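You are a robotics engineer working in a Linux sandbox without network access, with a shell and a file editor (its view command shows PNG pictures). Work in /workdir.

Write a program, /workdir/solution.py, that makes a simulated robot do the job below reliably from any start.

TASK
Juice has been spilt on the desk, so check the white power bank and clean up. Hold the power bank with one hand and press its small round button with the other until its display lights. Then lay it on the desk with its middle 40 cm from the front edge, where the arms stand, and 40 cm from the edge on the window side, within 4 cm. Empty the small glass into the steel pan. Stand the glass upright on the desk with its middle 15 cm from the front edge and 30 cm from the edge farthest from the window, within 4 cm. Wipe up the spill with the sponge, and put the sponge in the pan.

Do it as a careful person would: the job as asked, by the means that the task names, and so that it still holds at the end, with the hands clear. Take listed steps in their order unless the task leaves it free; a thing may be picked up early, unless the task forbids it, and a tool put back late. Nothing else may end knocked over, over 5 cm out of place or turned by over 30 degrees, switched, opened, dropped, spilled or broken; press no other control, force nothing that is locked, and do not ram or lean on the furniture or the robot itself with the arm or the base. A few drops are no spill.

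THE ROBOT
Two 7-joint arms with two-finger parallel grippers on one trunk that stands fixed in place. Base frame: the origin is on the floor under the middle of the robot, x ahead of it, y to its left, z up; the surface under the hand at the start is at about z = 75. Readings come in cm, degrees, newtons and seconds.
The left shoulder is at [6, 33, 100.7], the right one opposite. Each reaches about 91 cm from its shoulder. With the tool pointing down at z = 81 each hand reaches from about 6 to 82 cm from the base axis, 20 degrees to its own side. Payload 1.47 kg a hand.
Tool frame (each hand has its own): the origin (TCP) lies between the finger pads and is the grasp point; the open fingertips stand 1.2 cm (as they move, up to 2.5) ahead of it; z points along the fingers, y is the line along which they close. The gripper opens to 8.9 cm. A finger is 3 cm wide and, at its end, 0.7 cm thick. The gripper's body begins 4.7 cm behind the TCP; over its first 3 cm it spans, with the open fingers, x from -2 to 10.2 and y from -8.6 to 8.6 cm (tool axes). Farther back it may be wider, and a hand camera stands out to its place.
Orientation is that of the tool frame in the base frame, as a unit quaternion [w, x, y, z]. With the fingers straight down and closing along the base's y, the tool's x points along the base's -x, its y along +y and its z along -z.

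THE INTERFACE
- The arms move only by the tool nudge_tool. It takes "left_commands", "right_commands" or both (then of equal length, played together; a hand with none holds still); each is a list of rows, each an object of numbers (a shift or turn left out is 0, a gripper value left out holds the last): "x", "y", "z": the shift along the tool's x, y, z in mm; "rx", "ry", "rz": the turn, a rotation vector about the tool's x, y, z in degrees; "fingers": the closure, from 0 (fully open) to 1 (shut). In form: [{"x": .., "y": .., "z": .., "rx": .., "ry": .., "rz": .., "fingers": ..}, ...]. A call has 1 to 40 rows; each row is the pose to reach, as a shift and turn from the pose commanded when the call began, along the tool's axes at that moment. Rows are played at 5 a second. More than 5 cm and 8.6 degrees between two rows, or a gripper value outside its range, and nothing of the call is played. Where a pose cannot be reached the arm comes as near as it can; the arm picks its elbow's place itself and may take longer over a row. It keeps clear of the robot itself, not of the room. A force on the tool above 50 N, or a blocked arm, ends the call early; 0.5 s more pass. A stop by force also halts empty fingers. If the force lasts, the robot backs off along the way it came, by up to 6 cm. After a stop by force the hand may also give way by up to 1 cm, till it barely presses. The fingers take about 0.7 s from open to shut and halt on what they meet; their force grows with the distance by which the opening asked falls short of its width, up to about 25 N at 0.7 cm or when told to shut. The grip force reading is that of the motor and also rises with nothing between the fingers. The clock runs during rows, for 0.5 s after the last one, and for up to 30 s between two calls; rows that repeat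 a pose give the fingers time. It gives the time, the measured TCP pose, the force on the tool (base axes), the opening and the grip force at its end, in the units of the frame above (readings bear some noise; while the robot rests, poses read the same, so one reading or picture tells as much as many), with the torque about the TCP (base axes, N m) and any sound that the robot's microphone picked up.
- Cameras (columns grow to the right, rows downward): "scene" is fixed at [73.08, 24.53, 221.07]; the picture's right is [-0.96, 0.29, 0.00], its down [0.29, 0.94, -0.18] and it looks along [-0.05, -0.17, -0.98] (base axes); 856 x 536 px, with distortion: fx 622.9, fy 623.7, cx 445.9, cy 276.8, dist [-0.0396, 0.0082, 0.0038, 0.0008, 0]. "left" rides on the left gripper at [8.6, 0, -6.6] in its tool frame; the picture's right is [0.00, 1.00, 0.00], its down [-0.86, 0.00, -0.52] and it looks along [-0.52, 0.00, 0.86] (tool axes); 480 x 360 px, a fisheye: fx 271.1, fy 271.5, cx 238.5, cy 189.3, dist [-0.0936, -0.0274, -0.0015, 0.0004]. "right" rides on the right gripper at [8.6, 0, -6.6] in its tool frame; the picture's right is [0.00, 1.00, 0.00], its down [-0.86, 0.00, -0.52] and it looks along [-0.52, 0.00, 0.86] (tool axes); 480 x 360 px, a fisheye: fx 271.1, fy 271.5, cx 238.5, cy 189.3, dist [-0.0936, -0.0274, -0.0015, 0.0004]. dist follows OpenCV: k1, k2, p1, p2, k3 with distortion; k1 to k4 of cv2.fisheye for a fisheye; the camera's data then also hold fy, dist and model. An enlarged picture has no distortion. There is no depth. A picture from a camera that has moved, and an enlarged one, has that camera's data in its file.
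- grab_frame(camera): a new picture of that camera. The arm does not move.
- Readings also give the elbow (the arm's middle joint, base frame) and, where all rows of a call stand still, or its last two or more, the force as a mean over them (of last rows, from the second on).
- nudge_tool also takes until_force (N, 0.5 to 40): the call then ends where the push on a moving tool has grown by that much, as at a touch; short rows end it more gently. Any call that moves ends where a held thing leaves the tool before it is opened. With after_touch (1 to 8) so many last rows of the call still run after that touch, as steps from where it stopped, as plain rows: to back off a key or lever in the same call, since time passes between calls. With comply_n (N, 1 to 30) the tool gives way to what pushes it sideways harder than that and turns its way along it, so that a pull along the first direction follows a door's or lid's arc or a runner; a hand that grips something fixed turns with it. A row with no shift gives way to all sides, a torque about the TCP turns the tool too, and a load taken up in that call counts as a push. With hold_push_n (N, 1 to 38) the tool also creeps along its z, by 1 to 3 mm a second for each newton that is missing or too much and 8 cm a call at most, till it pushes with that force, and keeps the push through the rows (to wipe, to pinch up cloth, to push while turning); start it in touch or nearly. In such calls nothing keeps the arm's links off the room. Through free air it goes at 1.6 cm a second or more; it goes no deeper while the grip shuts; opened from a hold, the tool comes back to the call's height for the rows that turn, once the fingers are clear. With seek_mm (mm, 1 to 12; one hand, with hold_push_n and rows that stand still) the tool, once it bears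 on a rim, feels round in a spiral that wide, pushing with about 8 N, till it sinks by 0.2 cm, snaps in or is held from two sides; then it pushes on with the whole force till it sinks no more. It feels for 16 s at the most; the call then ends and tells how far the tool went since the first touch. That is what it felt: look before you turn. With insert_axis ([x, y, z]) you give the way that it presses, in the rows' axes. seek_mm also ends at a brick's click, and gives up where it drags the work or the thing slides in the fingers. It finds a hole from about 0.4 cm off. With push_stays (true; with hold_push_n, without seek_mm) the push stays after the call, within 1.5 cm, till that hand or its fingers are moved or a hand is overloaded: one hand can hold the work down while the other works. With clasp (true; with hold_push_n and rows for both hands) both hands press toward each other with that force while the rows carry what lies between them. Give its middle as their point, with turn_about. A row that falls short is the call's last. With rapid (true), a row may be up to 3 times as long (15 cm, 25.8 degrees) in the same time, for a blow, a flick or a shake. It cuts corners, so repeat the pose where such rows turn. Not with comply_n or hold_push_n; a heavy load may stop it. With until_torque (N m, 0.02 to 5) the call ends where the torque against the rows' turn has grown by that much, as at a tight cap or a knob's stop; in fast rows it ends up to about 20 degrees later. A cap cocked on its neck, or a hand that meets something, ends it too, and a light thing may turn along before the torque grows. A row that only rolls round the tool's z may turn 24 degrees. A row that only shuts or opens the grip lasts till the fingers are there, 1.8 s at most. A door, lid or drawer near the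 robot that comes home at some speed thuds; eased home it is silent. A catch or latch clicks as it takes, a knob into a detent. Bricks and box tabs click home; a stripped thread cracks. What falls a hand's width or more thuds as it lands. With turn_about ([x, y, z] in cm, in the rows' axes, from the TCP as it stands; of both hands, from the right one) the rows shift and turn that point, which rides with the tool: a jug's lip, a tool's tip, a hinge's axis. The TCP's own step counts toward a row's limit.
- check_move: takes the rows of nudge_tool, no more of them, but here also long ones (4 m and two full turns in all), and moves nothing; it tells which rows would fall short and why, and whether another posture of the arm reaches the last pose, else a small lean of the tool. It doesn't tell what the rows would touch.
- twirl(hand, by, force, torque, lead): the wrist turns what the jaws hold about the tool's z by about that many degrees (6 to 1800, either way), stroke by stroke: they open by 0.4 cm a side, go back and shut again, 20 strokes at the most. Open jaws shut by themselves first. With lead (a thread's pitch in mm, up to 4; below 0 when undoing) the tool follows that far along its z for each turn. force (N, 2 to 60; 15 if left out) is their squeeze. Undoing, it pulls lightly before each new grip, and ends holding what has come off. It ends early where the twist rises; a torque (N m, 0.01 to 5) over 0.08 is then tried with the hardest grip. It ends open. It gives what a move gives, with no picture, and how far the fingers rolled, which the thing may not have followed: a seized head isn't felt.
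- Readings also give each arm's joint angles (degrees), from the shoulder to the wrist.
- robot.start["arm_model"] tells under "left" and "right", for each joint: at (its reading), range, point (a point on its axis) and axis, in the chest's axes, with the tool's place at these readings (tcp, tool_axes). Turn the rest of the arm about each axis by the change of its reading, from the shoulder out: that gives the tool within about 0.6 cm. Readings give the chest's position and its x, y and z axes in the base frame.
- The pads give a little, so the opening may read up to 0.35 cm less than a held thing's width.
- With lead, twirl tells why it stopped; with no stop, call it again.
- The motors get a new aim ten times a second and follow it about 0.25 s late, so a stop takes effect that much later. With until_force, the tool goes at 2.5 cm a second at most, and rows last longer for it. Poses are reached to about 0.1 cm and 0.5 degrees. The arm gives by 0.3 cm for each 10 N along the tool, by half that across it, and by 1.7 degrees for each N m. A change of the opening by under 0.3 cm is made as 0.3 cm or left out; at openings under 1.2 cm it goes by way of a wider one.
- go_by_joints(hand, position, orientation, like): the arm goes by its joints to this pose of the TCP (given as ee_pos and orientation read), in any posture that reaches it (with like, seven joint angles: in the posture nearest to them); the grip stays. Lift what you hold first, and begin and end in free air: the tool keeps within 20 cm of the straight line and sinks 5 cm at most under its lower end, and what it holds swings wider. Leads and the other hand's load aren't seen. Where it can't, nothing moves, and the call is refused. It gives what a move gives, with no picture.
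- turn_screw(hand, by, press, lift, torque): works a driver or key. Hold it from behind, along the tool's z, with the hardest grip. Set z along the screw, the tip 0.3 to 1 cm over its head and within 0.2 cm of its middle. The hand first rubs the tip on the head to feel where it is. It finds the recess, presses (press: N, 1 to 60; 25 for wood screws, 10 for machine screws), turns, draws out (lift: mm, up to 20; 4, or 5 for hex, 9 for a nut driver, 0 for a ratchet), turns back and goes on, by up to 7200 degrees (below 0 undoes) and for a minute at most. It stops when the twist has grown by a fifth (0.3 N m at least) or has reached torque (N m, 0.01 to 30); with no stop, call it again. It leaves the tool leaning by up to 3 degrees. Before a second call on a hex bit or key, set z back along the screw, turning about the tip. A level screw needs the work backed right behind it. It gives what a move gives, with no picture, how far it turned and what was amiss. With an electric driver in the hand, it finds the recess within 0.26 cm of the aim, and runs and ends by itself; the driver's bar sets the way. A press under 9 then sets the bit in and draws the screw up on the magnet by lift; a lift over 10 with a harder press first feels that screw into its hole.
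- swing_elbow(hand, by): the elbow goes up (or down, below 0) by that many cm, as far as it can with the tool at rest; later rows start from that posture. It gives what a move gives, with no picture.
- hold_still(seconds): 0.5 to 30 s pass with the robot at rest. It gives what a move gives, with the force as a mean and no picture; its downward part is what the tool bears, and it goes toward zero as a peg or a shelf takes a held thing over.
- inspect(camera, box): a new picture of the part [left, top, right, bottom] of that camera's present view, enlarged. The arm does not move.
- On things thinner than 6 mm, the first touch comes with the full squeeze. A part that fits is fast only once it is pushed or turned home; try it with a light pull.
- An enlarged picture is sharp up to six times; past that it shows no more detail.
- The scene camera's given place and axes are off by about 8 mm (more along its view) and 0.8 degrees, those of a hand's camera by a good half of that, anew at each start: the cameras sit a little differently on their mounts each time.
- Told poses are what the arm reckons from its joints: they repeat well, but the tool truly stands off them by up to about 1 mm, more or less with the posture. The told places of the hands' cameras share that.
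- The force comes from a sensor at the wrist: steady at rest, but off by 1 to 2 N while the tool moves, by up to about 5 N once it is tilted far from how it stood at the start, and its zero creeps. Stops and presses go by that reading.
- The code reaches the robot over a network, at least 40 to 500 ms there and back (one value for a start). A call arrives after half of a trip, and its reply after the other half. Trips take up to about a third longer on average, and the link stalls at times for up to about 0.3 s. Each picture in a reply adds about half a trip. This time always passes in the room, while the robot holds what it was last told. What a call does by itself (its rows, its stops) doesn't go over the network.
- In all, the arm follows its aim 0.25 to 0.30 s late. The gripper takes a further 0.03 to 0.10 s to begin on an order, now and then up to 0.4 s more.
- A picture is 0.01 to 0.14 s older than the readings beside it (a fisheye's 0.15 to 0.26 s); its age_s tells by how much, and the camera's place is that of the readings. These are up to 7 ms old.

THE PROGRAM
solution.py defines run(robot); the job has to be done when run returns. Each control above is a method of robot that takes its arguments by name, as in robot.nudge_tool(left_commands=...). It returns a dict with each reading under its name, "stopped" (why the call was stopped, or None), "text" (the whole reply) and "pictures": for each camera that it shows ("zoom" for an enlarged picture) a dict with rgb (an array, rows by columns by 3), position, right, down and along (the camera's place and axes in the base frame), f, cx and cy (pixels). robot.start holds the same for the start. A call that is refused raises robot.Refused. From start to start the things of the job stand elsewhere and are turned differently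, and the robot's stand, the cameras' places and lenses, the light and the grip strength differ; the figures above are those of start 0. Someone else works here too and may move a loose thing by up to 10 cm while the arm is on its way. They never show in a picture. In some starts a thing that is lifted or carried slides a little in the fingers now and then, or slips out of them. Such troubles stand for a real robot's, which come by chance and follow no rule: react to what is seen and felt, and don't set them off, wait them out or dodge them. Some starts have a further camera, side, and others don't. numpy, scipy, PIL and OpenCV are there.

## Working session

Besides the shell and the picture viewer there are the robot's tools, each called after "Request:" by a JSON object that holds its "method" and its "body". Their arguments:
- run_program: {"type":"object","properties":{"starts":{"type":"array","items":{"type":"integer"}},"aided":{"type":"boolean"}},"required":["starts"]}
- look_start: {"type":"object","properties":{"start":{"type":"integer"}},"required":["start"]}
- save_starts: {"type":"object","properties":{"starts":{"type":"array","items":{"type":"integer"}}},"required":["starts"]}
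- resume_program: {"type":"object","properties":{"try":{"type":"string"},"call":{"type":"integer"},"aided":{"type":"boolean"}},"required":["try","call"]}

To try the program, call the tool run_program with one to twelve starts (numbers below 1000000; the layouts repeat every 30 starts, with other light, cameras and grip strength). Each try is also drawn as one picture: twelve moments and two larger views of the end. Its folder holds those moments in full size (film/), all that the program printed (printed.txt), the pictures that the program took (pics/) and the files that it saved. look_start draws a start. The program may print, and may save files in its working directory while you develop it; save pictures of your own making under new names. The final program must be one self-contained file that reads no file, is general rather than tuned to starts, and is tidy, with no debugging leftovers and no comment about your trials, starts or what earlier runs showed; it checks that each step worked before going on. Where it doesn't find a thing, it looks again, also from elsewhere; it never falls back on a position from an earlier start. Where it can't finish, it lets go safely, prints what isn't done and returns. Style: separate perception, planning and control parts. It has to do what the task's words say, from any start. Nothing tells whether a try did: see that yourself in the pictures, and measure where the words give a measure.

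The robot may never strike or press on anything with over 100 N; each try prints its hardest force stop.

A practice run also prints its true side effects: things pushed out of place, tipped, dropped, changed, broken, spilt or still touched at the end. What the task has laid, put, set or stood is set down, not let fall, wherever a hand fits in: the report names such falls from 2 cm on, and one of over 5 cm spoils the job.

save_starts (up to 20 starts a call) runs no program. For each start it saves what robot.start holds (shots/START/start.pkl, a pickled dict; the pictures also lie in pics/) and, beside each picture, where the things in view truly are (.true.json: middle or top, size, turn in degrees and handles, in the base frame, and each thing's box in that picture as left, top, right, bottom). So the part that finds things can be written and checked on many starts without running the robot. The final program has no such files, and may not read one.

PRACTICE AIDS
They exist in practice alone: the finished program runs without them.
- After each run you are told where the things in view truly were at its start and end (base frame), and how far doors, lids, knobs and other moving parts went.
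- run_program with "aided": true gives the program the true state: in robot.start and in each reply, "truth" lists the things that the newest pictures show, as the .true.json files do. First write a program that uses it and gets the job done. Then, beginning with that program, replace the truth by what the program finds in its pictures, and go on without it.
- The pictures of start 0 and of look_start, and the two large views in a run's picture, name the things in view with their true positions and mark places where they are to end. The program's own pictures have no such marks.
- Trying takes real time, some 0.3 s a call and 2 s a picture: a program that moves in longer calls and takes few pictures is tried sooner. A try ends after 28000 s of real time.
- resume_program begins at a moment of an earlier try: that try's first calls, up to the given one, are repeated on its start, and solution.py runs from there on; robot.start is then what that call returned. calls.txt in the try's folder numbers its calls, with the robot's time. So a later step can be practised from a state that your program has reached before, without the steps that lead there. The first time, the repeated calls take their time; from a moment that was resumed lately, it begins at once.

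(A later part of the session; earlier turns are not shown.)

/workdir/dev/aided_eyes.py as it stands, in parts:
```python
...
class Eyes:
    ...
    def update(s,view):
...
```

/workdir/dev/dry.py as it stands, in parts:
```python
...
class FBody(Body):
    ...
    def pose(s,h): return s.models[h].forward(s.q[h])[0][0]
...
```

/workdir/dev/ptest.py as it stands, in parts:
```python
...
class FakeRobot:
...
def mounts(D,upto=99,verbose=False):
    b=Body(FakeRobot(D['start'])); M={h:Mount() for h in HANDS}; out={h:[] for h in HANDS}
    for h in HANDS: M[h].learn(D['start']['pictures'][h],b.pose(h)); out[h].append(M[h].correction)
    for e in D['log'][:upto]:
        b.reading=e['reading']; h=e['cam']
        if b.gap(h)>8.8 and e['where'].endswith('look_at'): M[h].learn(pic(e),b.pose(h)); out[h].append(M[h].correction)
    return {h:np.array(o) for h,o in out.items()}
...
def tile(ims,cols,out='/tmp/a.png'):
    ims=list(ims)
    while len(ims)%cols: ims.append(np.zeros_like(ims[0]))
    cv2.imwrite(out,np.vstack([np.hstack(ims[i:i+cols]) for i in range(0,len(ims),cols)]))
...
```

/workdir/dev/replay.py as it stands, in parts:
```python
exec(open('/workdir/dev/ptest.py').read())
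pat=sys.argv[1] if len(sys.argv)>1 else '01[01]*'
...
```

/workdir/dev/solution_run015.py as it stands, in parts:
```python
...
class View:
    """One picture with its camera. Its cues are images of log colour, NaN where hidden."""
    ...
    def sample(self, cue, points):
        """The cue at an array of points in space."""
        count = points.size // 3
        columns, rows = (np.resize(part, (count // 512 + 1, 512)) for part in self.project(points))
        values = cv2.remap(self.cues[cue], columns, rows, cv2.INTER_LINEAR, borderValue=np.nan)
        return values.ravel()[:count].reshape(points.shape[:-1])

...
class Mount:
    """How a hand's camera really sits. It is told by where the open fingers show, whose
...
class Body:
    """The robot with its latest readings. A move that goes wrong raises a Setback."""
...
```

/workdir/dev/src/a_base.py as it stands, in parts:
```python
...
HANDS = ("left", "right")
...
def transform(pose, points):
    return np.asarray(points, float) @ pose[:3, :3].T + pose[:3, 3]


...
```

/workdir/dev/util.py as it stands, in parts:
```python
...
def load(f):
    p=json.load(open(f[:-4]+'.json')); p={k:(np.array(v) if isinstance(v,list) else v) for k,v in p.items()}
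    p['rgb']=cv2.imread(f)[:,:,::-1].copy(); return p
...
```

```bash
cd /workdir/dev; cat > /tmp/t_wb2.py <<'P'
exec(open('/workdir/dev/ptest.py').read())
import json,os
rows=[]; ims=[]
for f in sorted(glob.glob('/workdir/shots/*/start.pkl')):
    d=pickle.load(open(f,'rb')); s=f.split('/')[-2]; b=Body(FakeRobot(d))
    for h in HANDS:
        p=d['pictures'][h]; v=View(p); M=Mount(); rgb=p['rgb'].astype(np.float32)
        sm=cv2.GaussianBlur(rgb,(0,0),1.5); lg=np.log(sm+6); v.cues.update(r=lg[...,0].copy(),g=lg[...,1].copy(),b=lg[...,2].copy())
        P=transform(b.pose(h),M.faces); fcol=np.array([np.nanmedian(v.sample(c,P)) for c in 'rgb'])
        ch=lg-lg.mean(2,keepdims=True); c0=fcol-fcol.mean(); lit=sm.min(2)>15
        c=c0
        for r in (0.2,0.12,0.12):
            m=lit&(np.linalg.norm(ch-c,axis=2)<r)&(sm.max(2)<245); c=np.median(ch[m],0)
        wood=lit&((ch[...,0]-ch[...,2])-(c[0]-c[2])>0.4)
        W=np.median(ch[wood],0) if wood.sum()>3000 else np.full(3,np.nan)
        hp=(rgb-cv2.GaussianBlur(rgb,(0,0),1.0))[...,1]; noise=1.48*np.median(np.abs(hp[m]))
        g=cv2.GaussianBlur(rgb[...,1],(0,0),0.6); g2=cv2.GaussianBlur(rgb[...,1],(0,0),2.0); gr=lambda g:np.hypot(*np.gradient(g)); e=gr(g2); top=(e>np.percentile(e[100:300,60:420],98)); top[:100]=0; top[:,:60]=0; top[:,420:]=0; sharp=np.percentile(gr(g)[top],90)/np.percentile(e[top],90)
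        rows.append((int(s),h=='right',c0[0]-c0[2],c0[1]-c0[2],c[0]-c[2],c[1]-c[2],W[0]-W[2],W[1]-W[2],np.exp(fcol[1])-6,np.median(sm[wood][:,1]) if wood.sum()>3000 else np.nan,noise,sharp,(sm.min(2)>250).mean()))
        ims.append(p['rgb'][:,:,::-1])
R=np.array(rows); names='s h fing_rb fing_gb neut_rb neut_gb wood_rb wood_gb finglvl woodlvl noise sharp sat'.split()
for i,n in enumerate(names[2:],2): print(n,np.nanpercentile(R[:,i],[0,2,16,50,84,98,100]),'min at',R[np.nanargmin(R[:,i]),:2],'max at',R[np.nanargmax(R[:,i]),:2])
for h in (0,1):
    r=R[R[:,1]==h]
    print(h,'wood-finger',np.nanstd(r[:,6:8]-r[:,2:4],0),np.nanmean(r[:,6:8]-r[:,2:4],0),'wood-neutral',np.nanstd(r[:,6:8]-r[:,4:6],0),np.nanmean(r[:,6:8]-r[:,4:6],0),'wood',np.nanstd(r[:,6:8],0),'f-n',np.std(r[:,2:4]-r[:,4:6],0),np.mean(r[:,2:4]-r[:,4:6],0))
np.save('/tmp/R.npy',R)
out=[]
for i,w in ((4,0),(4,-1),(9,0),(9,-1),(10,-1),(11,0)):
    o=np.argsort(np.nan_to_num(R[:,i],nan=np.nanmedian(R[:,i]))); o=o[:2] if w==0 else o[-2:]
    for k in o:
        im=cv2.resize(ims[k].copy(),(400,300)); cv2.putText(im,'%d %d %s %.2f'%(R[k,0],R[k,1],names[i],R[k,i]),(4,16),0,.5,(0,255,0),1); out.append(im)
tile(out,4)
P
python3 /tmp/t_wb2.py
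```

```text
fing_rb [-0.16 -0.08  0.01  0.07  0.17  0.39  0.54] min at [1001.    1.] max at [1019.    1.]
fing_gb [-0.22 -0.12 -0.01  0.02  0.06  0.17  0.43] min at [1060.    1.] max at [14.  1.]
neut_rb [-0.12 -0.05  0.    0.04  0.08  0.51  0.66] min at [1062.    0.] max at [1098.    1.]
neut_gb [-0.07 -0.03 -0.    0.01  0.03  0.16  0.23] min at [1062.    0.] max at [1019.    1.]
wood_rb [0.55 0.71 0.78 0.87 1.   1.14 1.2 ] min at [1010.    0.] max at [1024.    0.]
wood_gb [0.21 0.27 0.31 0.36 0.43 0.51 0.56] min at [1010.    0.] max at [1019.    1.]
finglvl [14.99 18.29 24.23 30.43 38.73 49.8  59.21] min at [1003.    1.] max at [1080.    1.]
woodlvl [31.45 33.57 35.96 37.96 39.81 42.09 44.66] min at [1047.    1.] max at [1070.    0.]
noise [0.73 0.8  0.9  1.29 1.93 2.19 2.43] min at [1076.    1.] max at [1054.    1.]
sharp [1.45 1.56 1.73 1.91 2.07 2.23 2.38] min at [3. 0.] max at [1057.    1.]
sat [0.   0.   0.   0.   0.01 0.02 0.03] min at [0. 0.] max at [1049.    1.]
0 wood-finger [0.12 0.07] [0.81 0.33] wood-neutral [0.11 0.06] [0.83 0.34] wood [0.11 0.06] f-n [0.06 0.03] [0.03 0.01]
1 wood-finger [0.14 0.1 ] [0.79 0.35] wood-neutral [0.1  0.05] [0.83 0.35] wood [0.1  0.06] f-n [0.11 0.08] [0.04 0.  ]
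```

View /tmp/a.png

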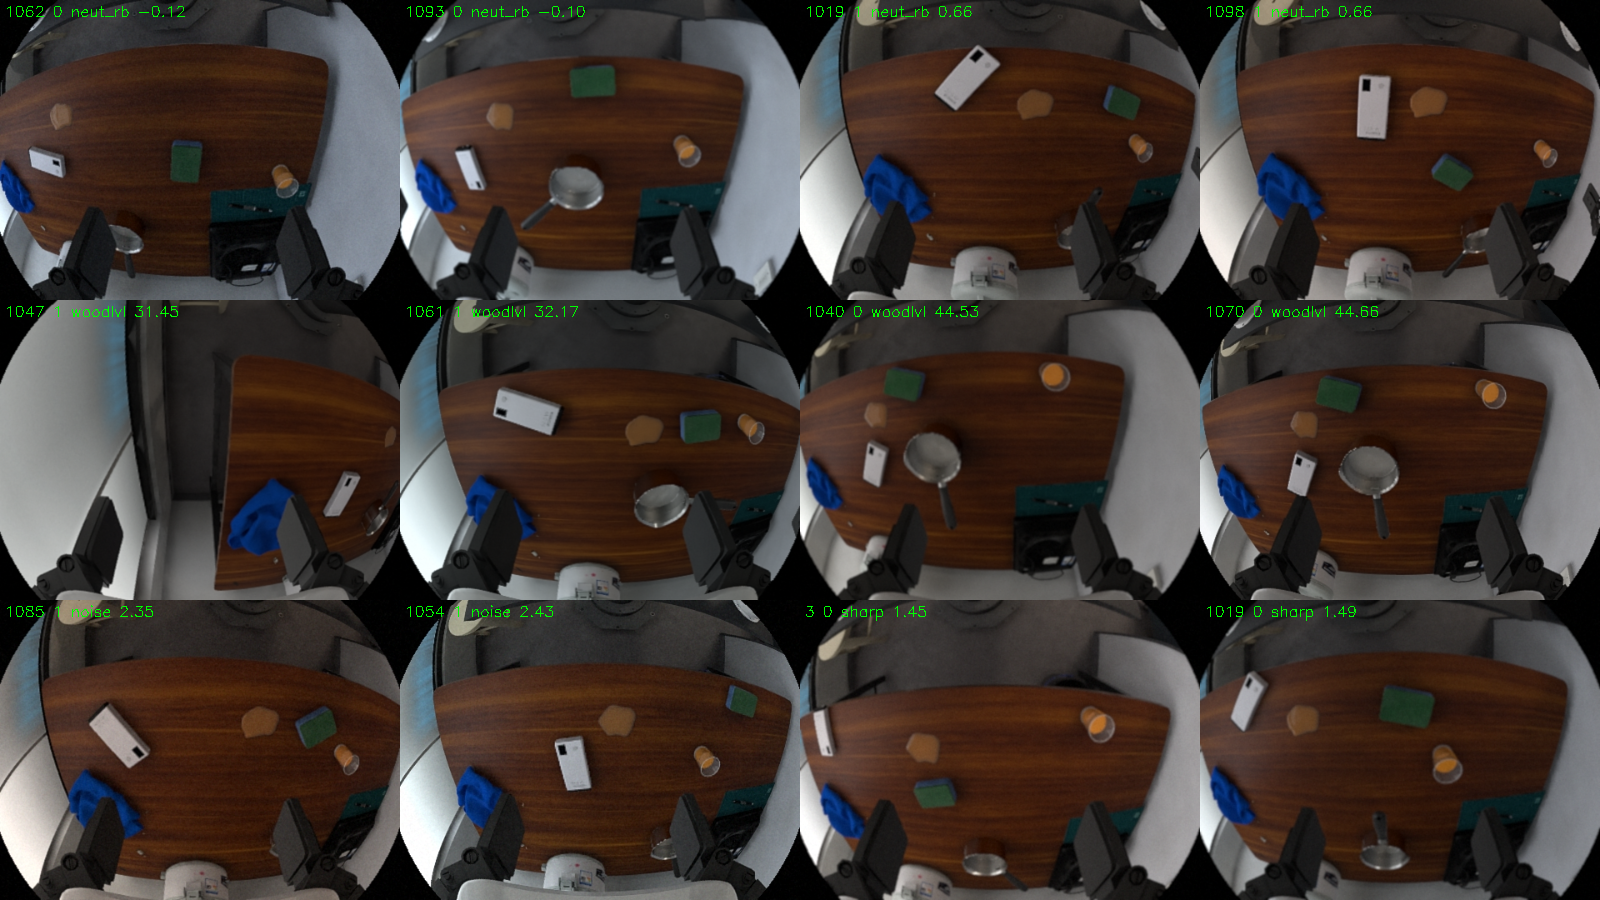

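```bash
cd /workdir/dev; wc -l src/*.py; cat src/a_base.py
```

```text
  328 src/a_base.py
  452 src/b_eyes.py
  433 src/c_plan.py
  110 src/d_ctrl.py
  412 src/e_job.py
 1735 total
"""Checks the power bank, empties the glass into the pan and wipes up the spill.

The parts: what is known of the things and the robot, perception (pictures to places),
planning (places to rehearsed routes), control (routes to robot calls) and the job.
Lengths are in cm, angles in degrees and forces in N; only postures are in radians.
"""
from collections import namedtuple
from copy import copy
from itertools import islice, product

import cv2
import numpy as np
from scipy.ndimage import distance_transform_edt
from scipy.sparse.csgraph import dijkstra
from scipy.spatial.transform import Rotation

# ======================================================================================
# The task, the things and the robot
# ======================================================================================

HANDS = ("left", "right")
DESK_Z = 75.0
BANK_GOAL = (40.0, 40.0)        # from the front edge, from the edge on the window side
GLASS_GOAL = (15.0, 30.0)       # from the front edge, from the edge far from the window

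# A thing's frame lies in the middle of its foot. Its x points to the bank's button end,
# along the sponge's long side or along the pan's handle.
BANK_SIZE = (15.3, 6.6, 2.4)
BUTTON = np.array([5.65, -1.35, BANK_SIZE[2]])
DISPLAY = np.array([5.77, 1.7, BANK_SIZE[2]])
SPONGE_SIZE = (9.0, 6.2, 3.2)
GLASS_RADIUS, GLASS_FOOT, GLASS_HEIGHT = 2.9, 2.2, 7.2
PAN_RADIUS, PAN_HEIGHT, PAN_FLOOR = 6.6, 7.1, 0.5

# Things as obstacles: rounded upright prisms (x, half length, half width, radius, height).
PRISMS = {
    "bank": [(0.0, 7.0, 2.7, 0.6, BANK_SIZE[2])],
    "sponge": [(0.0, 4.1, 2.7, 0.4, SPONGE_SIZE[2])],
    "glass": [(0.0, 0.0, 0.0, GLASS_RADIUS, GLASS_HEIGHT)],
    "pan": [(0.0, 0.0, 0.0, PAN_RADIUS + 0.3, PAN_HEIGHT), (8.5, 0.5, 0.0, 1.1, 7.4),
            (12.0, 1.5, 0.0, 1.3, 8.4), (18.0, 3.0, 0.0, 1.4, 9.8)],
    "spill": [(0.0, 0.0, 0.0, 4.0, 0.3)],
}
# Things as loads, and as what hides the desk: spheres (x, y, z, radius).
SPHERES = {
    "bank": [(x, y, 1.2, 1.4) for x in (-6.4, -3.2, 0.0, 3.2, 6.4) for y in (-2.0, 2.0)],
    "sponge": [(x, y, 1.6, 1.7) for x in (-3.0, 0.0, 3.0) for y in (-1.6, 1.6)],
    "glass": [(0.0, 0.0, 2.0, 2.6), (0.0, 0.0, 5.2, 3.1)],
    "pan": [(0.0, 0.0, 4.0, 7.6)] + [(x, 0.0, 4.4 + 0.2 * x, 1.8) for x in range(8, 23, 2)],
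}

FULL_GAP = 8.89
CAMERA_AT = np.array([8.65, 0.0, -6.61])        # a hand's camera, in the tool frame
CAMERA_SLANT = 31.0                             # between its view and the fingers
HAND_SPHERES = [
    (0.0, -2.8, -7.2, 2.5), (0.0, 0.0, -7.2, 2.5), (0.0, 2.8, -7.2, 2.5),
    (0.0, -2.0, -11.5, 3.6), (0.0, 2.0, -11.5, 3.6), (-3.8, 0.0, -10.2, 2.2),
    (9.2, 0.0, -8.4, 2.2), (6.0, 0.0, -11.0, 1.6),
    (0.0, 0.0, -16.5, 4.2), (0.0, -4.3, -16.5, 1.5), (0.0, 0.0, -21.0, 4.0),
]

Hold = namedtuple("Hold", "name grip")          # grip: the tool's pose in the thing's frame


class Setback(Exception):
    """A step did not work out and has to be begun anew."""


# ======================================================================================
# Geometry and the model of the scene
# ======================================================================================

UP = np.array([0.0, 0.0, 1.0])


def heading(angle):
    """The level unit vector of that azimuth."""
    return np.array([np.cos(np.radians(angle)), np.sin(np.radians(angle)), 0.0])


def azimuth(vector):
    return float(np.degrees(np.arctan2(vector[1], vector[0])))


def wrap(angle, period=360.0):
    return (angle + period / 2) % period - period / 2


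def frame(position, axes):
    pose = np.eye(4)
    pose[:3, :3], pose[:3, 3] = axes, position
    return pose


def level_frame(xy, yaw, height=0.0):
    """The frame of a level thing that high above the desk."""
    return frame([xy[0], xy[1], DESK_Z + height],
                 np.column_stack([heading(yaw), heading(yaw + 90), UP]))


def hand_axes(camera_side, tilt=0.0, roll=0.0):
    """Tool axes, from fingers down: tilt swings them toward the camera's side."""
    down = np.column_stack([heading(camera_side), heading(camera_side - 90), -UP])
    return down @ Rotation.from_euler("YZ", [tilt, roll], degrees=True).as_matrix()


def shifted(pose, shift):
    return frame(pose[:3, 3] + shift, pose[:3, :3])


def transform(pose, points):
    return np.asarray(points, float) @ pose[:3, :3].T + pose[:3, 3]


def turn_between(first, second):
    """The rotation vector from one pose to another, in the first one's axes."""
    return Rotation.from_matrix(first[:3, :3].T @ second[:3, :3]).as_rotvec(degrees=True)


def blend(first, second, shares):
    shares = np.asarray(shares, float)[:, None]
    turns = Rotation.from_rotvec(shares * turn_between(first, second), degrees=True)
    poses = np.tile(np.eye(4), (len(shares), 1, 1))
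    poses[:, :3, :3] = first[:3, :3] @ turns.as_matrix()
    poses[:, :3, 3] = first[:3, 3] + shares * (second[:3, 3] - first[:3, 3])
    return poses


def densify(keys, step, turn):
    """Poses along the key poses, from the first to the last, at most that far apart."""
    poses = [keys[0]]
    for first, second in zip(keys, keys[1:]):
        size = max(np.linalg.norm(second[:3, 3] - first[:3, 3]) / step,
                   np.linalg.norm(turn_between(first, second)) / turn)
        count = int(np.ceil(size - 1e-6))
        if count:
            poses.extend(blend(first, second, np.arange(1, count + 1) / count))
    return poses


def lattice(middle, half_sizes, step):
    """Points on the desk round that middle, as an array by x and y."""
    xs, ys = (np.arange(-half, half + step / 2, step) for half in np.broadcast_to(half_sizes, 2))
    return np.stack(np.broadcast_arrays(middle[0] + xs[:, None], middle[1] + ys, DESK_Z), -1)


def prism_distance(flat, above):
    """The distance to an upright prism, from those to its outline and its top."""
    return np.where((flat > 0) & (above > 0), np.hypot(flat, above), np.maximum(flat, above))


def fingertip(gap):
    """How far the fingertips stand ahead of the TCP."""
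    return float(np.interp(gap, [0.0, 4.5, 6.6, FULL_GAP], [2.45, 2.2, 1.85, 1.25]))


def finger_spheres(gap):
    tip, pad = fingertip(gap), gap / 2
    knuckle = np.interp(gap, [0.0, 5.7, FULL_GAP], [3.6, 6.2, 7.1])
    one = [(-1.0, pad + 0.35, tip - 0.5, 0.5), (1.0, pad + 0.35, tip - 0.5, 0.5),
           (-0.7, pad + 0.7, tip - 2.4, 0.85), (0.7, pad + 0.7, tip - 2.4, 0.85),
           (0.0, pad + 1.0, tip - 4.4, 1.2), (0.0, pad + 2.5, tip - 6.1, 1.0),
           (0.0, knuckle, -6.4, 1.5)]
    return one + [(x, -y, z, radius) for x, y, z, radius in one]


class Thing:
    """Where something lies on the desk, and by about how much that may be wrong."""

    def __init__(self, xy, yaw=0.0, doubt=2.0):
        self.xy, self.yaw, self.doubt = np.array(xy[:2], float), float(yaw), doubt

    @property
    def frame(self):
        return level_frame(self.xy, self.yaw)

    def distance(self, xy):
        return float(np.linalg.norm(self.xy - xy[:2]))


class Desk:
    """The edges of the desk top, along the desk's own axes, which are turned by yaw."""

    def __init__(self, front, window, far, yaw=0.0):
        self.front, self.window, self.far, self.yaw = front, window, far, yaw
        self.axes = np.array([heading(yaw)[:2], heading(yaw + 90)[:2]])

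    def inset(self, points):
        """How far points lie inside the front edge and inside the nearer side edge."""
        own = points[..., :2] @ self.axes.T
        return own[..., 0] - self.front, np.minimum(own[..., 1] - self.window,
                                                    self.far - own[..., 1])

    def goal(self, name):
        if name == "bank":
            return np.array([self.front + BANK_GOAL[0], self.window + BANK_GOAL[1]]) @ self.axes
        return np.array([self.front + GLASS_GOAL[0], self.far - GLASS_GOAL[1]]) @ self.axes


class Scene:
    """All that has been found out about the desk and what is on it."""

    def __init__(self):
        self.desk = None
        self.things = {}
        self.clutter = None
        self.held = dict.fromkeys(HANDS)

    def lying(self):
        in_hand = [hold.name for hold in self.held.values() if hold]
        return {name: thing for name, thing in self.things.items() if name not in in_hand}


class ArmModel:
    """Kinematics and rough shape of one arm; it works on many postures at once."""

    FOREARM = 34.25

    def __init__(self, start, hand):
        model = start["arm_model"][hand]
        chest, origin = np.array(start["chest axes"]), np.array(start["chest position"])
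        self.at, self.limits = np.radians(model["at"]), np.radians(model["range"])
        self.points = np.array(model["point"]) @ chest + origin
        self.axes = np.array(model["axis"]) @ chest
        self.axes /= np.linalg.norm(self.axes, axis=1, keepdims=True)
        self.tcp = np.array(model["tcp"]) @ chest + origin
        self.tool_axes = Rotation.from_matrix((np.array(model["tool_axes"]) @ chest).T).as_matrix()
        self.skew = np.array([np.cross(np.eye(3), axis) for axis in self.axes])
        self.shoulder = self.points[0]
        bent = np.zeros((60, 7))
        bent[:, 3] = np.linspace(*self.limits[3], len(bent))
        spans = np.linalg.norm(self.forward(bent)[1][:, 5] - self.shoulder, axis=1)
        self.limits[3, 0] = bent[spans.argmax(), 3]     # the elbow is not to be overstretched

    def forward(self, postures):
        """Tool poses, and a point on each joint's axis with its direction."""
        angles = (np.atleast_2d(postures) - self.at)[..., None, None]
        count = len(angles)
        turn, shift = np.tile(np.eye(3), (count, 1, 1)), np.zeros((count, 3))
        points, axes = np.zeros((2, count, 7, 3))
        for joint, skew in enumerate(self.skew):
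            points[:, joint] = turn @ self.points[joint] + shift
            axes[:, joint] = turn @ self.axes[joint]
            turn = turn @ (np.eye(3) + np.sin(angles[:, joint]) * skew
                           + (1 - np.cos(angles[:, joint])) * (skew @ skew))
            shift = points[:, joint] - turn @ self.points[joint]
        tools = np.tile(np.eye(4), (count, 1, 1))
        tools[:, :3, :3], tools[:, :3, 3] = turn @ self.tool_axes, turn @ self.tcp + shift
        return tools, points, axes

    def elbow_out(self, points):
        """How far the elbow stands aside of the upright plane through shoulder and wrist."""
        aside = np.cross(UP, points[:, 5] - self.shoulder)
        aside /= np.linalg.norm(aside, axis=1, keepdims=True) + 1e-9
        return ((points[:, 3] - self.shoulder) * aside).sum(1), aside

    def solve(self, targets, postures, steps, elbow=None):
        """Moves toward the targets by least joint motion, as the robot does, or else with
        the elbow that far out. Gives the postures and their miss before the last step."""
        for _ in range(steps):
            tools, points, axes = self.forward(postures)
            turns = Rotation.from_matrix(targets[:, :3, :3] @ tools[:, :3, :3].transpose(0, 2, 1))
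            error = np.hstack([(targets[:, :3, 3] - tools[:, :3, 3]) / 20, turns.as_rotvec()])
            miss = 20 * np.linalg.norm(error, axis=1)
            effects = np.concatenate([np.cross(axes, tools[:, None, :3, 3] - points) / 20, axes], 2)
            if elbow is not None:
                out, aside = self.elbow_out(points)
                swing = np.cross(axes, points[:, 3:4] - points) @ aside[..., None]
                swing[:, 3:] = 0
                effects = np.concatenate([effects, swing / 60], 2)
                error = np.column_stack([error, np.clip(elbow - out, -5, 5) / 60])
            square = effects.transpose(0, 2, 1) @ effects + 2e-3 * np.eye(error.shape[1])
            step = (effects @ np.linalg.solve(square, error[..., None]))[..., 0]
            step /= np.maximum(1.0, np.abs(step).max(1, keepdims=True) / 0.35)
            postures = np.clip(postures + step, self.limits[:, 0], self.limits[:, 1])
        return postures, miss

    def postures_for(self, targets):
        """Postures by target, bend of the wrist (either way) and side of the elbow."""
        bends, elbows = np.radians([70.0, -45.0]), np.array([0.0, -9.0, 9.0, -17.0, 17.0])
        targets = targets.repeat(len(bends), axis=0)
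        wrists = targets[:, :3, 3] - 25 * targets[:, :3, 2] - self.shoulder
        seeds = np.zeros((len(targets), 7))
        seeds[:, 0] = np.arctan2(wrists[:, 1], wrists[:, 0]) * self.axes[0, 2]
        seeds[:, 3], seeds[:, 5] = np.radians(110.0), np.resize(bends, len(seeds))
        tools, _, axes = self.forward(seeds)
        have, want = tools[:, :3, 1], targets[:, :3, 1]
        seeds[:, 6] = np.arctan2((np.cross(have, want) * axes[:, 6]).sum(1), (have * want).sum(1))
        seeds = self.solve(targets, seeds, 14, elbow=0.0)[0].repeat(len(elbows), axis=0)
        targets = targets.repeat(len(elbows), axis=0)
        seeds = self.solve(targets, seeds, 9, elbow=np.resize(elbows, len(seeds)))[0]
        return self.solve(targets, seeds, 4)[0].reshape(-1, len(bends), len(elbows), 7)

    def elbow_raised(self, posture):
        target = self.forward(posture)[0]
        return self.solve(target, self.solve(target, posture[None], 16, elbow=0.0)[0], 3)[0][0]

    def spheres(self, postures, gap, hold=None):
        """Centres and radii of spheres that cover each part, for each posture."""
        tools, points, axes = self.forward(postures)
        shoulder, upper, elbow, wrist = (points[:, joint] for joint in (0, 2, 3, 5))
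        along = axes[:, 4] * np.sign((axes[:, 4] * (wrist - elbow)).sum(1, keepdims=True))
        root, hinge, side = wrist - self.FOREARM * along, axes[:, 3], axes[:, 5]
        links = {
            "upper arm": [(shoulder, 7.0), (0.67 * shoulder + 0.33 * upper, 6.5),
                          (0.33 * shoulder + 0.67 * upper, 6.0), (elbow + 5 * hinge, 5.5),
                          (elbow - 5 * hinge, 5.5), (root, 5.0), (root + 8 * along, 5.0)],
            "forearm": [(root + 15 * along, 4.8), (root + 24 * along + 2.5 * side, 4.5),
                        (root + 24 * along - 2.5 * side, 4.5)],
            "wrist": [(wrist, 4.5), (wrist + 5 * side, 4.2), (wrist - 5 * side, 4.2),
                      (tools[:, :3, 3] - 26 * tools[:, :3, 2], 4.2)],
        }
        parts = {name: (np.stack([centre for centre, _ in link], 1),
                        np.array([radius for _, radius in link])) for name, link in links.items()}
        riding = {"hand": np.array(HAND_SPHERES), "fingers": np.array(finger_spheres(gap))}
        if hold:
            riding["load"] = np.array(SPHERES[hold.name])
            riding["load"][:, :3] = transform(np.linalg.inv(hold.grip), riding["load"][:, :3])
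        for name, own in riding.items():
            centres = own[:, :3] @ tools[:, :3, :3].transpose(0, 2, 1) + tools[:, None, :3, 3]
            parts[name] = (centres, own[:, 3])
        return parts


def other(hand):
    return HANDS[1 - HANDS.index(hand)]
```

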